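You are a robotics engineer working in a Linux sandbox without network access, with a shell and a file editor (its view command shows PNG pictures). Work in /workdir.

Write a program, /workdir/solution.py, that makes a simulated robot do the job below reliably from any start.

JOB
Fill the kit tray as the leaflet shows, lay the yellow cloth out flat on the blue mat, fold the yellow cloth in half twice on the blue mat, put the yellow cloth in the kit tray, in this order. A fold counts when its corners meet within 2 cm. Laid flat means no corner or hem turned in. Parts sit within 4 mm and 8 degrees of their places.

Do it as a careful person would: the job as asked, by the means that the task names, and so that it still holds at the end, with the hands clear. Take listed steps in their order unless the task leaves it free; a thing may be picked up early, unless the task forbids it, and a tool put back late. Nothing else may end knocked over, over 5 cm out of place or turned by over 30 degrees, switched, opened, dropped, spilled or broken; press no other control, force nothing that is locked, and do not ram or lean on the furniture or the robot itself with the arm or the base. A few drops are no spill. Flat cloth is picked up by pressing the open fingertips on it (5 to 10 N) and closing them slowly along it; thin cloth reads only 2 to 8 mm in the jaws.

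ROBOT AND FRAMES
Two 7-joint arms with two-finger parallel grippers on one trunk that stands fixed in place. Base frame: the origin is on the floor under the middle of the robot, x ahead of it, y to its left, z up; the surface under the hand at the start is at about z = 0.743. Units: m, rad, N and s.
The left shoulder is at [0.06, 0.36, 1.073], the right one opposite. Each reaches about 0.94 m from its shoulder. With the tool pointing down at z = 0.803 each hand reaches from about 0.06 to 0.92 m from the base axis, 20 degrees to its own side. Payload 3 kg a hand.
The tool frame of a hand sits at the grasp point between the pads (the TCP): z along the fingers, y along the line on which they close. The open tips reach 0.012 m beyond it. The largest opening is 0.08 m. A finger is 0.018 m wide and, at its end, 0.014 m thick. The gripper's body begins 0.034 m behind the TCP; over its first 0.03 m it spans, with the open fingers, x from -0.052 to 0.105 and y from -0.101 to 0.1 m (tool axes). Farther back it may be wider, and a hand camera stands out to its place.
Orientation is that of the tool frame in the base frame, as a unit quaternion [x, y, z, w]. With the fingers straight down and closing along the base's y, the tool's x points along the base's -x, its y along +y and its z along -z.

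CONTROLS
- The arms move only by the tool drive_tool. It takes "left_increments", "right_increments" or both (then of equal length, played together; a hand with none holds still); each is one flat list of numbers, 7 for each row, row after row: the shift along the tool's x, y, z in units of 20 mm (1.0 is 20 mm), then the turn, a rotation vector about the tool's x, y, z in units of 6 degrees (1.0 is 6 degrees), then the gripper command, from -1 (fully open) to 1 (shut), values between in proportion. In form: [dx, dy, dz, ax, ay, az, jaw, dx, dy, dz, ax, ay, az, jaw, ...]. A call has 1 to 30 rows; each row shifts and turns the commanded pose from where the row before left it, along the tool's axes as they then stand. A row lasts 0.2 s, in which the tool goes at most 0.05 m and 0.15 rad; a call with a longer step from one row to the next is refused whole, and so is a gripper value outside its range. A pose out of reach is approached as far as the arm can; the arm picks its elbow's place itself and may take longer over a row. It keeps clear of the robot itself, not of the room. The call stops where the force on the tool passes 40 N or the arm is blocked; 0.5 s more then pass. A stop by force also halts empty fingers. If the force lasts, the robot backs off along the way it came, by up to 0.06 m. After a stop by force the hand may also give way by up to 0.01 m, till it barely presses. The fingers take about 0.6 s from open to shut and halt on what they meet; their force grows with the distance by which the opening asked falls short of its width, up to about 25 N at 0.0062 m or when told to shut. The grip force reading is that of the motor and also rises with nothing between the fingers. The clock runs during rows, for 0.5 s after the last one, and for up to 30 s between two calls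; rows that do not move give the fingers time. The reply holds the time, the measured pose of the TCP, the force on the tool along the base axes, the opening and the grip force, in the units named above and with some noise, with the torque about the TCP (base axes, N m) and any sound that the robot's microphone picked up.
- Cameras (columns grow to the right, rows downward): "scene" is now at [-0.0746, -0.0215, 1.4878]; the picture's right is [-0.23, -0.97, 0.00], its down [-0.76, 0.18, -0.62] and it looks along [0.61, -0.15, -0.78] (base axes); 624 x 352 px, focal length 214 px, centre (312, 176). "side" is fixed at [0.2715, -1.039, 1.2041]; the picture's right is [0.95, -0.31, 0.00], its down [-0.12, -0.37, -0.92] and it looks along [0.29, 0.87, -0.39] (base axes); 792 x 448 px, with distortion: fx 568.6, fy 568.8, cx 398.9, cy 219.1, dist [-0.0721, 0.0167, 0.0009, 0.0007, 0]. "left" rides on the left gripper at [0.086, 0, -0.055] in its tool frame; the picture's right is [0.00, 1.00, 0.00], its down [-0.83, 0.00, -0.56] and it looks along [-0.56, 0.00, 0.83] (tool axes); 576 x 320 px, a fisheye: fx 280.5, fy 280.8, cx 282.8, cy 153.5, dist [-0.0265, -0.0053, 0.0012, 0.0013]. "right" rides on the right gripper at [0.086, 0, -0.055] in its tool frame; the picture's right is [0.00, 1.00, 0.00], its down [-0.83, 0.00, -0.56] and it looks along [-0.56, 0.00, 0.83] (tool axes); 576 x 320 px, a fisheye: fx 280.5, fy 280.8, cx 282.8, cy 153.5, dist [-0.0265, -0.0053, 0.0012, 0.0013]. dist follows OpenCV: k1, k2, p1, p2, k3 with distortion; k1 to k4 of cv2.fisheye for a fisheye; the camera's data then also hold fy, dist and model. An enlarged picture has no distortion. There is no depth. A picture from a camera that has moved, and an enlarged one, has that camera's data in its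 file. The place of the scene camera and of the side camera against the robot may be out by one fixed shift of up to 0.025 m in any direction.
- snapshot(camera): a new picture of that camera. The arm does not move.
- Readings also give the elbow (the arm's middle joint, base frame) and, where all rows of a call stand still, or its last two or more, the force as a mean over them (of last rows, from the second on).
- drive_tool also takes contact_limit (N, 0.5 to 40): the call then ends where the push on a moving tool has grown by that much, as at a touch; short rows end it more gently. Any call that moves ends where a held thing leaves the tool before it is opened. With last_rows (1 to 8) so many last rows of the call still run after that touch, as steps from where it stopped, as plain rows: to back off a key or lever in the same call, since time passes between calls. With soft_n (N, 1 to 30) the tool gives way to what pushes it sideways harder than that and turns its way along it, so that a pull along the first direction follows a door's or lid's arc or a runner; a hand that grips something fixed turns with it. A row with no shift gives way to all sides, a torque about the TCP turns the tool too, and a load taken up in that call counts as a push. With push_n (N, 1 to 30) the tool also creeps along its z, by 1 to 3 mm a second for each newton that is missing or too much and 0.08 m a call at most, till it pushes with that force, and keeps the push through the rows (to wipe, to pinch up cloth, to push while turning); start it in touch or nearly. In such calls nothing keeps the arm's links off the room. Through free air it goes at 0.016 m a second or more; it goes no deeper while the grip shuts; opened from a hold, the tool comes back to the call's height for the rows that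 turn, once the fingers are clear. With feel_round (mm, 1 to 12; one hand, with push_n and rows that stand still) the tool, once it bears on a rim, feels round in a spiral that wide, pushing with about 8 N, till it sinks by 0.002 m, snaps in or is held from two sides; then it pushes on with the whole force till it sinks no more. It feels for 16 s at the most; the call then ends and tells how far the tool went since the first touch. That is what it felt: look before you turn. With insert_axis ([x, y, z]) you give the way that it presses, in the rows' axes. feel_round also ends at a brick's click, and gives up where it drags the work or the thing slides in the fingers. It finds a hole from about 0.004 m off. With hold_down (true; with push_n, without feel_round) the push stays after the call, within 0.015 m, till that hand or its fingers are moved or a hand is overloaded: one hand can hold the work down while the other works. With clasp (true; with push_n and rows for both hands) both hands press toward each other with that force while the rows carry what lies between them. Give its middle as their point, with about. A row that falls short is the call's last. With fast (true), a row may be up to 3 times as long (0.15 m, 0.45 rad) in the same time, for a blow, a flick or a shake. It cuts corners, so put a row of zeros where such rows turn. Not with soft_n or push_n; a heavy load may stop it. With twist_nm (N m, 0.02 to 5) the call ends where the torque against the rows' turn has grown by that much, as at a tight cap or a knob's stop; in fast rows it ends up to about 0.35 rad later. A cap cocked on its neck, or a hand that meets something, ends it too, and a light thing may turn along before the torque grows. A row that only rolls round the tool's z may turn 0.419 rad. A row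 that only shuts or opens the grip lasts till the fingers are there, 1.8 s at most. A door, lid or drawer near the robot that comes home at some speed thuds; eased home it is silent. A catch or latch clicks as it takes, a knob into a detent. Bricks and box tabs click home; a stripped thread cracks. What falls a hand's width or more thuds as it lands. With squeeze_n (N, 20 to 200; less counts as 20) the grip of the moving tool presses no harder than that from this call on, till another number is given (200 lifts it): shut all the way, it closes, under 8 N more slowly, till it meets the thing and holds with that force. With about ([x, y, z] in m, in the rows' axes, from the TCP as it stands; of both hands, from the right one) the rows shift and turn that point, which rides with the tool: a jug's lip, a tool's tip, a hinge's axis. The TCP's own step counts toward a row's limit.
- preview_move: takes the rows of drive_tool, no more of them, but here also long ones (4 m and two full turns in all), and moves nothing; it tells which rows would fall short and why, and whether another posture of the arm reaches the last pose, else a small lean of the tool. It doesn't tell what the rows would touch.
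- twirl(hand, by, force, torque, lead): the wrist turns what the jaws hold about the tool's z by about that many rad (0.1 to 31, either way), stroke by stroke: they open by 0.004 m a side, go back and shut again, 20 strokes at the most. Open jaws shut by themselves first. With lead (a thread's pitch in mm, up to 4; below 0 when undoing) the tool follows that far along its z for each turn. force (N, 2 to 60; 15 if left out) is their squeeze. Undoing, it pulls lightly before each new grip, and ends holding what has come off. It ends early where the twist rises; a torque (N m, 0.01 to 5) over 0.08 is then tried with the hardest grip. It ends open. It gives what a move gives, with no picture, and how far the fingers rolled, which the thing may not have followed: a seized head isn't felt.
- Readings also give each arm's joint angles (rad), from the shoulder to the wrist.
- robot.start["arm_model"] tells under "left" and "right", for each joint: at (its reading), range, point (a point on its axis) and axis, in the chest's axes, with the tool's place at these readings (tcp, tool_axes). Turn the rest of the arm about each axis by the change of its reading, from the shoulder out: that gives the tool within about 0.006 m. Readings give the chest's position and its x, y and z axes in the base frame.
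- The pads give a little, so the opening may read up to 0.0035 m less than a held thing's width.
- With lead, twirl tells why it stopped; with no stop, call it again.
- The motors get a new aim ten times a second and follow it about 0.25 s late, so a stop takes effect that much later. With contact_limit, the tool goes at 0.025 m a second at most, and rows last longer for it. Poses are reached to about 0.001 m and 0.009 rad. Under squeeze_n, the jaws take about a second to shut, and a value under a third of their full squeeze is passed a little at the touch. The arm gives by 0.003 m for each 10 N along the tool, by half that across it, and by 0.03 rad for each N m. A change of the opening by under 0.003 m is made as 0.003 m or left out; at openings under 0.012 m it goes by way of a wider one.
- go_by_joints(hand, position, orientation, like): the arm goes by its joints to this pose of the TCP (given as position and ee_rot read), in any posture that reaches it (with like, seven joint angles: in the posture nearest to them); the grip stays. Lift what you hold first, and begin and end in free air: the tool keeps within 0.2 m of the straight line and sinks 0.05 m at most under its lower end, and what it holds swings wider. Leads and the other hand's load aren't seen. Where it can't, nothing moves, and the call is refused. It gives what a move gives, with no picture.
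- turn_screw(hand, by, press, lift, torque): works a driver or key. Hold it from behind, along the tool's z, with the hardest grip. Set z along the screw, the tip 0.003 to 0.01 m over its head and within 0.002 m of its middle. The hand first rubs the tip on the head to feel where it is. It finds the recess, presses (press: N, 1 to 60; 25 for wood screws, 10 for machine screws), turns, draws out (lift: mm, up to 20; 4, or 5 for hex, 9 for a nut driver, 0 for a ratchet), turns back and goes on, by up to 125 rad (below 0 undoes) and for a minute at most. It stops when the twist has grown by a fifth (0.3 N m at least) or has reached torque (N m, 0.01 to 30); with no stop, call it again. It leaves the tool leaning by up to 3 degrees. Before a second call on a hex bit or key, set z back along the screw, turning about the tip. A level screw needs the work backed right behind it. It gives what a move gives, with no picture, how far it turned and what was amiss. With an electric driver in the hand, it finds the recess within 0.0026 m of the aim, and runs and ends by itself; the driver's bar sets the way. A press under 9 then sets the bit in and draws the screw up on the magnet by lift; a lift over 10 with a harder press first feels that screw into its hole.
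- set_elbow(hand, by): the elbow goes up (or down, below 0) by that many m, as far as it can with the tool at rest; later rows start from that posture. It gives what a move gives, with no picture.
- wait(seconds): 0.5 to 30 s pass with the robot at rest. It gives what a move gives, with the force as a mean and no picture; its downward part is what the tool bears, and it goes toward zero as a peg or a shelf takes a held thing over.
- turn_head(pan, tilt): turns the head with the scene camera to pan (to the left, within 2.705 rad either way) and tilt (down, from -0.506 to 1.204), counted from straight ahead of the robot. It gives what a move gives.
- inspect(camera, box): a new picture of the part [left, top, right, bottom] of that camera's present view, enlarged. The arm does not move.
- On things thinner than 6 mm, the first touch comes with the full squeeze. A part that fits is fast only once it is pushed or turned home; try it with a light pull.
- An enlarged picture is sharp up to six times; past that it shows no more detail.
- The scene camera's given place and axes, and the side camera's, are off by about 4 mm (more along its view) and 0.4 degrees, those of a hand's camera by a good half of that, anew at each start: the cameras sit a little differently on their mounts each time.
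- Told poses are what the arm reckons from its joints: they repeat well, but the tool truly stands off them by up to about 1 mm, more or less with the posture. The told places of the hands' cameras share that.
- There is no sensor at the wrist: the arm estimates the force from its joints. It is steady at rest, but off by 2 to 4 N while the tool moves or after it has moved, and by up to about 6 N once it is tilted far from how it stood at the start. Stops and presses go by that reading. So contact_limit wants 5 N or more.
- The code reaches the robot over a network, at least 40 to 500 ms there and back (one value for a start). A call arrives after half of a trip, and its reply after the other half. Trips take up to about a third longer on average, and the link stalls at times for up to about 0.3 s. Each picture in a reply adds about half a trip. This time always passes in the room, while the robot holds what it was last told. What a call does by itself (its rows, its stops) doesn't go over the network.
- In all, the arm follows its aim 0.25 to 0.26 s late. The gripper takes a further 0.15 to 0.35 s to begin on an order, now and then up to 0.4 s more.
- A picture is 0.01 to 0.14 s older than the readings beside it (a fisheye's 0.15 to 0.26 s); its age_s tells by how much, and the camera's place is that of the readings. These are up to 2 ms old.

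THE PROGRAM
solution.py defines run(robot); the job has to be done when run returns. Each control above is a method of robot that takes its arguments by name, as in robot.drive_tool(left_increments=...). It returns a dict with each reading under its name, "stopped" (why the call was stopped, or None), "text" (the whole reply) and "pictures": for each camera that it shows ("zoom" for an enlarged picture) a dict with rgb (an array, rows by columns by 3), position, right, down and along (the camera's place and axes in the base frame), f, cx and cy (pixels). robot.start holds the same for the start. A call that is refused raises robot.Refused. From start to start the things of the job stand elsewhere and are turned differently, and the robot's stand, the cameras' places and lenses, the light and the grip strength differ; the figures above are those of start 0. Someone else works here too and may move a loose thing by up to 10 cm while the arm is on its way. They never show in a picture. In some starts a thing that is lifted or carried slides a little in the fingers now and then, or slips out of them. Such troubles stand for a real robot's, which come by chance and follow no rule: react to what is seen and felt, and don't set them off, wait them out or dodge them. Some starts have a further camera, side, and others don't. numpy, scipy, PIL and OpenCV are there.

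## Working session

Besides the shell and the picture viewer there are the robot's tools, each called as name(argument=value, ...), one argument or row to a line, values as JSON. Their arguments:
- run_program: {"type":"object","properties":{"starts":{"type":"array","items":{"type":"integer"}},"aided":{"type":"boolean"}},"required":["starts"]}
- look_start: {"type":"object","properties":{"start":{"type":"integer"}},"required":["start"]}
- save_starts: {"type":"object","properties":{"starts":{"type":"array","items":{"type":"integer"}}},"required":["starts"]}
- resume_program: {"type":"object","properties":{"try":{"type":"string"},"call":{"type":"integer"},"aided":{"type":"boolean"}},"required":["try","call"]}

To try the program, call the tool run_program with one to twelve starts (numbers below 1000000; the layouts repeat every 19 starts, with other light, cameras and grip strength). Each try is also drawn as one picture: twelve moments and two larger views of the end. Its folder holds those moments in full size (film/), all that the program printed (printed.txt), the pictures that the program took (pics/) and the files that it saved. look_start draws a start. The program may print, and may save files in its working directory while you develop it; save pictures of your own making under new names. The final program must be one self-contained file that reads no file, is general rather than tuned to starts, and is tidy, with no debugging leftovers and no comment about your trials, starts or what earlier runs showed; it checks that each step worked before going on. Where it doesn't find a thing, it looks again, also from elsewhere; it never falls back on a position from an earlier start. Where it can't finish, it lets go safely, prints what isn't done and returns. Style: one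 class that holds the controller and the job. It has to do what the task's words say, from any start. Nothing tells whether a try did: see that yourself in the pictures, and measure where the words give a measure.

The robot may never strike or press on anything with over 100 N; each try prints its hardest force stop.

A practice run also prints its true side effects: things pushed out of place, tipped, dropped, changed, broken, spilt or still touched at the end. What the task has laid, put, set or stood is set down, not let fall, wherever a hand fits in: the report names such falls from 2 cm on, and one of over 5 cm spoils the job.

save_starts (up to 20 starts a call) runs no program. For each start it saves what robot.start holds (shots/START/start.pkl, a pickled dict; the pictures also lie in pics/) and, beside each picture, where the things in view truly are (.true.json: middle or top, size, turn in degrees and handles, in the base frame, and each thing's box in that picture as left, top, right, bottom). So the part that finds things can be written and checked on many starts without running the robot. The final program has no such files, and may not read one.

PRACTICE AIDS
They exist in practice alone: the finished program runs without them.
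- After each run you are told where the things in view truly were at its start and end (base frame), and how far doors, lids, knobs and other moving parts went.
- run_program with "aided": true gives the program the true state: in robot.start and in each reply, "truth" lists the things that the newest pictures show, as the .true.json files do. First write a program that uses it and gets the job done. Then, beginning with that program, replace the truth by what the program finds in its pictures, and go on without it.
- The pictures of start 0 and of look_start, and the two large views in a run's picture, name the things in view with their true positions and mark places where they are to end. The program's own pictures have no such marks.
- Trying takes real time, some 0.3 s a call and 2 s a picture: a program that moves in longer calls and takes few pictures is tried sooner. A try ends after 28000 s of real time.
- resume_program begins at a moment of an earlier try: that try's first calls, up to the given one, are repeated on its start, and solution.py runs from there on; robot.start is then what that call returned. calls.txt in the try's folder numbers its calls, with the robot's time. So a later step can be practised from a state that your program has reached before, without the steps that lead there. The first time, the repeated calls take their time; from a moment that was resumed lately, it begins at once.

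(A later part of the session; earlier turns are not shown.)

View /workdir/dev/m.png

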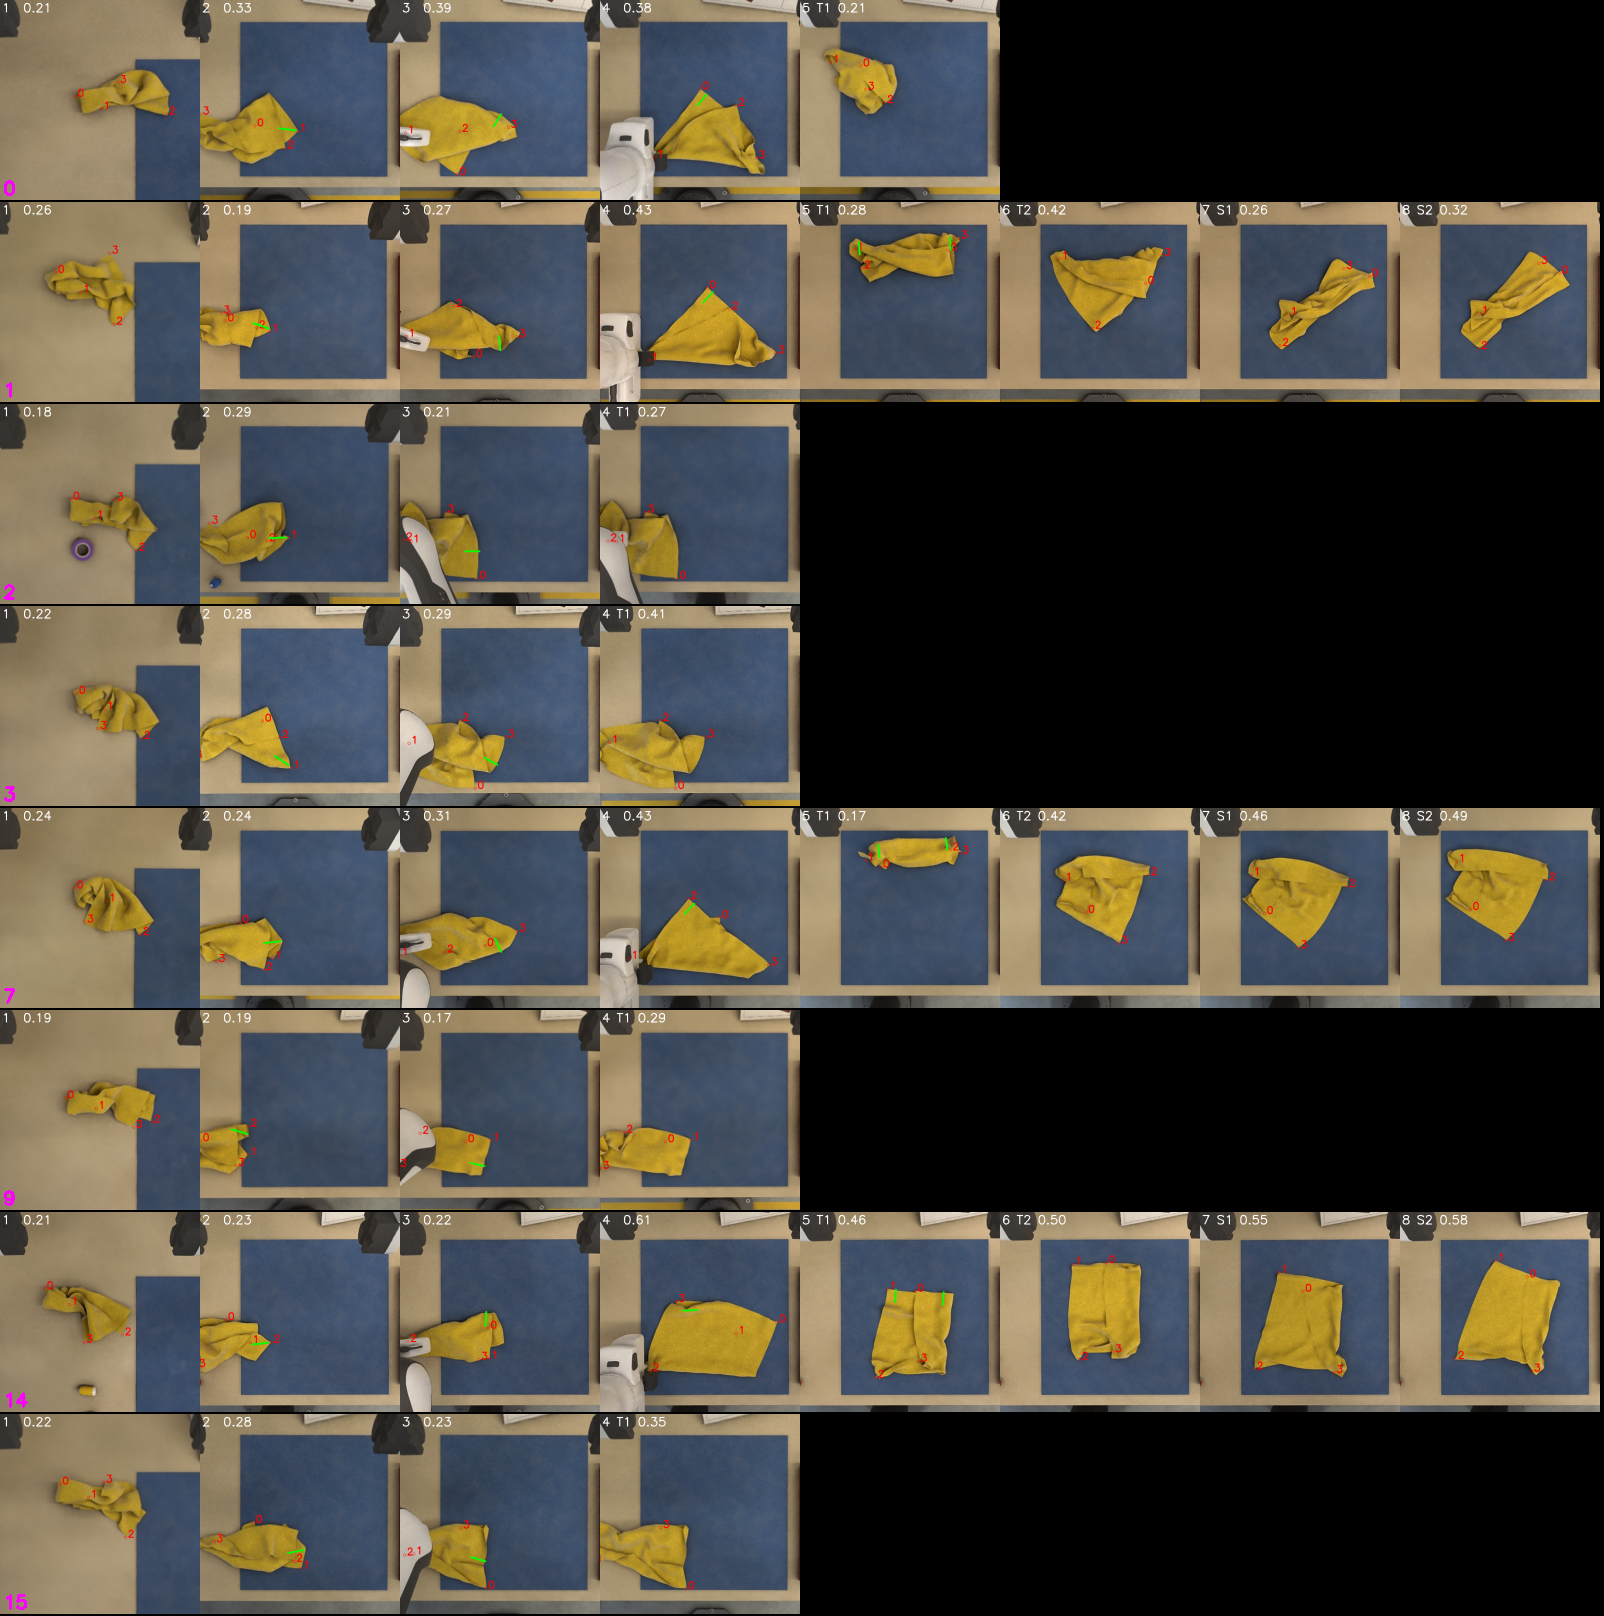

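```bash
cd /workdir; for s in 3 7 ; do echo == $s; grep -v "peak" runs/024_start$s/log.txt | sed -n '3,48p' | cut -c1-215; done; for s in 0 2 9 15; do echo == $s;  grep "SHORT\|stopped" runs/024_start$s/log.txt | cut -c1-200; done
```

```text
== 3
   VIEW 1  c=21 area 0.220 (0.24, [87, 122, 128, 111, 214, 56], 0.805, [[0.742, 0.346, 0.741], [0.7, 0.27, 0.741], [0.62, 0.17, 0.744], [0.647, 0.289, 0.741]])
   grab_heap arr(306, 2) t=81 c=21
    grab_heap -> True
   trail t=90 c=23
    trail -> True
   VIEW 2  c=30 area 0.275 (0.31, [149, 242, 89, 213, 64, 268], 0.782, [[0.567, 0.124, 0.744], [0.44, 0.046, 0.754], [0.523, 0.077, 0.75], [0.468, 0.313, 0.742]])
   ~ 34 {'push_n': 7}  l[0.4614, 0.0715, 0.7571] F[-0.2, 2.5, 8.0] w0.002
   pinch -> True [0.002]
   trail t=123 c=35
    trail -> True
   VIEW 3  c=39 area 0.289 (0.43, [217, 130, 152, 161, 188, 262], 0.791, [[0.385, 0.09, 0.741], [0.507, 0.269, 0.761], [0.569, 0.13, 0.749], [0.524, 0.008, 0.744]])
   SHORT {right:{at:(0.4579,0.04739,0.7865),yaw:-28.55,pitch:0}} [0.5197, 0.2823, 0.7747] [0.492, 0.0331, 0.978]
   SHORT {right:{at:(0.4579,0.04739,0.7595),yaw:-28.55,pitch:0},step:0.004} [0.5198, 0.2822, 0.7748] [0.4916, 0.0331, 0.978]
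   ~ 42 {'push_n': 7}  r[0.4914, 0.0331, 0.9771] F[0.8, 1.1, 2.6] w0.04
   pinch -> False [0.0]
  unfold -> False
 VIEW 4 T1 c=48 area 0.411 (0.45, [217, 130, 150, 161, 189, 259], 0.79, [[0.385, 0.089, 0.741], [0.509, 0.267, 0.759], [0.569, 0.13, 0.748], [0.524, 0.008, 0.744]])
 end t 149.0 calls 48 real 174
== 7
   VIEW 1  c=21 area 0.236 (0.25, [95, 155, 129, 96, 219, 83], 0.808, [[0.714, 0.197, 0.741], [0.679, 0.109, 0.74], [0.588, 0.018, 0.744], [0.622, 0.169, 0.742]])
   grab_heap arr(312, 2) t=77 c=21
    grab_heap -> True
   trail t=86 c=23
    trail -> True
   VIEW 2  c=30 area 0.238 (0.26, [131, 129, 40, 124, 143, 152], 0.78, [[0.521, 0.03, 0.744], [0.424, -0.058, 0.756], [0.393, -0.033, 0.744], [0.415, 0.094, 0.748]])
   ~ 34 {'push_n': 7}  l[0.4678, -0.0575, 0.7559] F[0.4, 0.4, 7.5] w0.002
   pinch -> True [0.002]
   trail t=118 c=35
    trail -> True
   VIEW 3  c=39 area 0.310 (0.38, [232, 203, 123, 95, 109, 324], 0.785, [[0.458, -0.091, 0.744], [0.433, 0.14, 0.751], [0.441, 0.017, 0.744], [0.497, -0.178, 0.745]])
   ~ 42 {'push_n': 7}  r[0.4596, -0.1267, 0.7565] F[2.6, 0.1, 4.2] w0.002
   pinch -> True [0.002]
   hang_taut [0.6003, -0.1316] 1.05 0.4 t=141 c=43
     ~ 45 {'contact_limit': 5} stopped in row 21 (right hand): the force on the tool changed by as much as l[0.5999, 0.0335, 1.0504] F[-0.4, -2.1, 1.7] w0.002 r[0.6013, -0.2965, 1.0508] F[2.5, 4.6, 0.6] w0.002
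    hang_taut -> 0.3154
   lay [0.4103, -0.1316] -1 0.3154 0.25 0.775 t=151 c=46
    lay -> True
   VIEW 4  c=51 area 0.428 (0.46, [268, 281, 227, 185, 98, 377], 0.785, [[0.534, -0.185, 0.744], [0.424, 0.059, 0.748], [0.585, -0.101, 0.745], [0.406, -0.318, 0.744]])
   ~ 54 {'push_n': 7}  r[0.5573, -0.1022, 0.7562] F[-0.3, 0.3, 7.1] w0.0024
   pinch -> True [0.002]
   hang_taut [0.6003, -0.1516] 1.08 0.28 t=176 c=55
     SHORT {left:{at:(0.6003,-0.06883,1.08),yaw:-90,pitch:0},right:{at:(0.6003,-0.2344,1.08),yaw:90,pitch:0}} [0.5594, -0.0491, 1.0411] [0.5945, -0.2158, 1.0543]
     ~ 57 {'contact_limit': 5} stopped in row 9 (left hand): the force on the tool changed by as much as w l[0.5693, -0.0402, 1.0515] F[0.4, -3.2, 2.0] w0.002 r[0.5956, -0.2348, 1.0611] F[0.3, 2.9, -0.8] w0.002
    hang_taut -> 0.1824
   lay [0.4003, -0.1516] -1 0.1824 0.29 0.763 t=184 c=58
     SHORT {left:{at:(0.4003,-0.0604,0.763),yaw:-90},right:{at:(0.4003,-0.2428,0.763),yaw:90}} [0.7155, -0.0623, 1.0644] [0.7199, -0.2438, 1.0615]
    lay -> True
  unfold -> True
 VIEW 5 T1 c=66 area 0.173 (0.2, [44, 28, 231, 218, 194, 257], 0.819, [[0.671, -0.08, 0.744], [0.688, -0.039, 0.814], [0.717, -0.268, 0.793], [0.708, -0.295, 0.754]])
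 relay arr(303, 2) 1 t=199 c=66
   ~ 69 {'push_n': 7}  l[0.7131, -0.0759, 0.758] F[-0.2, 1.0, 7.5] w0.002 r[0.7331, -0.2585, 0.7586] F[2.0, 1.2, 8.3] w0.002
   pinch -> True [0.002, 0.002]
   hang_taut [0.4303, -0.1516] 1.08 0.251 t=210 c=70
     ~ 72 {'contact_limit': 5} stopped in row 10 (right hand): the force on the tool changed by as much as l[0.43, -0.0514, 1.0801] F[1.2, -3.5, -0.6] w0.002 r[0.4307, -0.253, 1.0806] F[1.0, 4.3, 1.5] w0.002
    hang_taut -> 0.1864
   lay [0.6703, -0.1516] 1 0.1864 0.29 0.761 t=218 c=73
    lay -> True
  relay -> True
 VIEW 6 T2 c=81 area 0.422 (0.45, [106, 202, 231, 122, 198, 227], 0.784, [[0.548, -0.094, 0.759], [0.635, -0.033, 0.782], [0.65, -0.264, 0.746], [0.465, -0.183, 0.744]])
 smooth arr(400, 2) -1 t=234 c=81
   ~ 84 {'push_n': 6}  l[0.5846, 0.0236, 0.7559] F[0.6, -1.0, 4.6] w0.0 r[0.4444, -0.2208, 0.7553] F[3.2, 6.2, 7.0] w0.0
 VIEW 7 S1 c=88 area 0.465 (0.49, [110, 211, 260, 131, 235, 234], 0.783, [[0.545, -0.036, 0.762], [0.649, -0.001, 0.773], [0.618, -0.259, 0.746], [0.452, -0.128, 0.744]])
 smooth arr(418, 2) 1 t=255 c=88
   ~ 89 {} stopped in row 4 (left hand): the arm was blocked; the commanded pose is no l[0.4319, 0.3807, 1.1125] F[0.0, 0.5, 1.2] w0.0 r[0.598, -0.177, 1.1278] F[1.0, 0.5, 0.4] w0.0615
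   ~ 93 {'push_n': 6}  l[0.6953, 0.0033, 0.7554] F[-0.1, -1.2, 5.3] w0.0 r[0.6407, -0.274, 0.7591] F[0.2, 2.1, 0.3] w0.0
== 0
     ~ 45 {'contact_limit': 5} stopped in row 7 (left hand): the force on the tool changed by as much as w l[0.6467, 0.0466, 1.0499] F[1.2, -2.3, -1.1] w0.0023 r[0.6475, -0.2109, 1.0496] F[0.6, -1.6, 
     ~ 57 {'contact_limit': 5} stopped in row 14 (left hand): the force on the tool changed by as much as  l[0.6468, 0.0173, 1.0809] F[2.1, -2.7, -2.3] w0.0023 r[0.6469, -0.2219, 1.0802] F[2.0, -1.4, 
== 2
 SHORT {left:{jaws:0}} [0.3171, 0.3924, 0.8637] [0.4494, -0.4506, 1.08]
 SHORT {left:{at:(0.3997,0.6185,0.87)}} [0.3177, 0.3826, 0.8634] [0.4495, -0.4507, 1.0799]
 ~ 19 {} stopped in row 5 (left hand): the held thing left the tool; the commanded p l[0.5007, 0.3601, 0.8498] F[-0.4, -0.6, 1.8] w0.0268
   SHORT {right:{at:(0.3816,0.09346,0.7865),yaw:0,pitch:0}} [0.4199, 0.2792, 0.776] [0.4347, 0.0537, 0.9988]
   SHORT {right:{at:(0.3816,0.09346,0.7595),yaw:0,pitch:0},step:0.004} [0.42, 0.279, 0.776] [0.4349, 0.0536, 0.9988]
 SHORT {left:{at:(0.4197,0.2785,0.85)},right:{at:(0.4352,0.0534,0.9975)}} [0.42, 0.279, 0.776] [0.4351, 0.0534, 0.9975]
 SHORT {left:{at:(0.4,0.43,1.15),yaw:0,pitch:0}} [0.42, 0.279, 0.776] [0.4351, 0.0534, 0.9975]
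== 9
   SHORT {right:{at:(0.4125,0.134,0.7865),yaw:-13.35,pitch:0}} [0.47, 0.3334, 0.7747] [0.4594, 0.0936, 1.0302]
   SHORT {right:{at:(0.4125,0.134,0.7595),yaw:-13.35,pitch:0},step:0.004} [0.47, 0.3333, 0.7747] [0.4593, 0.0935, 1.03]
== 15
   SHORT {right:{at:(0.5342,0.07577,0.7865),yaw:-15.11,pitch:0}} [0.5679, 0.2783, 0.7749] [0.5466, 0.0416, 1.005]
   SHORT {right:{at:(0.5342,0.07577,0.7595),yaw:-15.11,pitch:0},step:0.004} [0.5679, 0.2781, 0.775] [0.5468, 0.0413, 1.0054]
```

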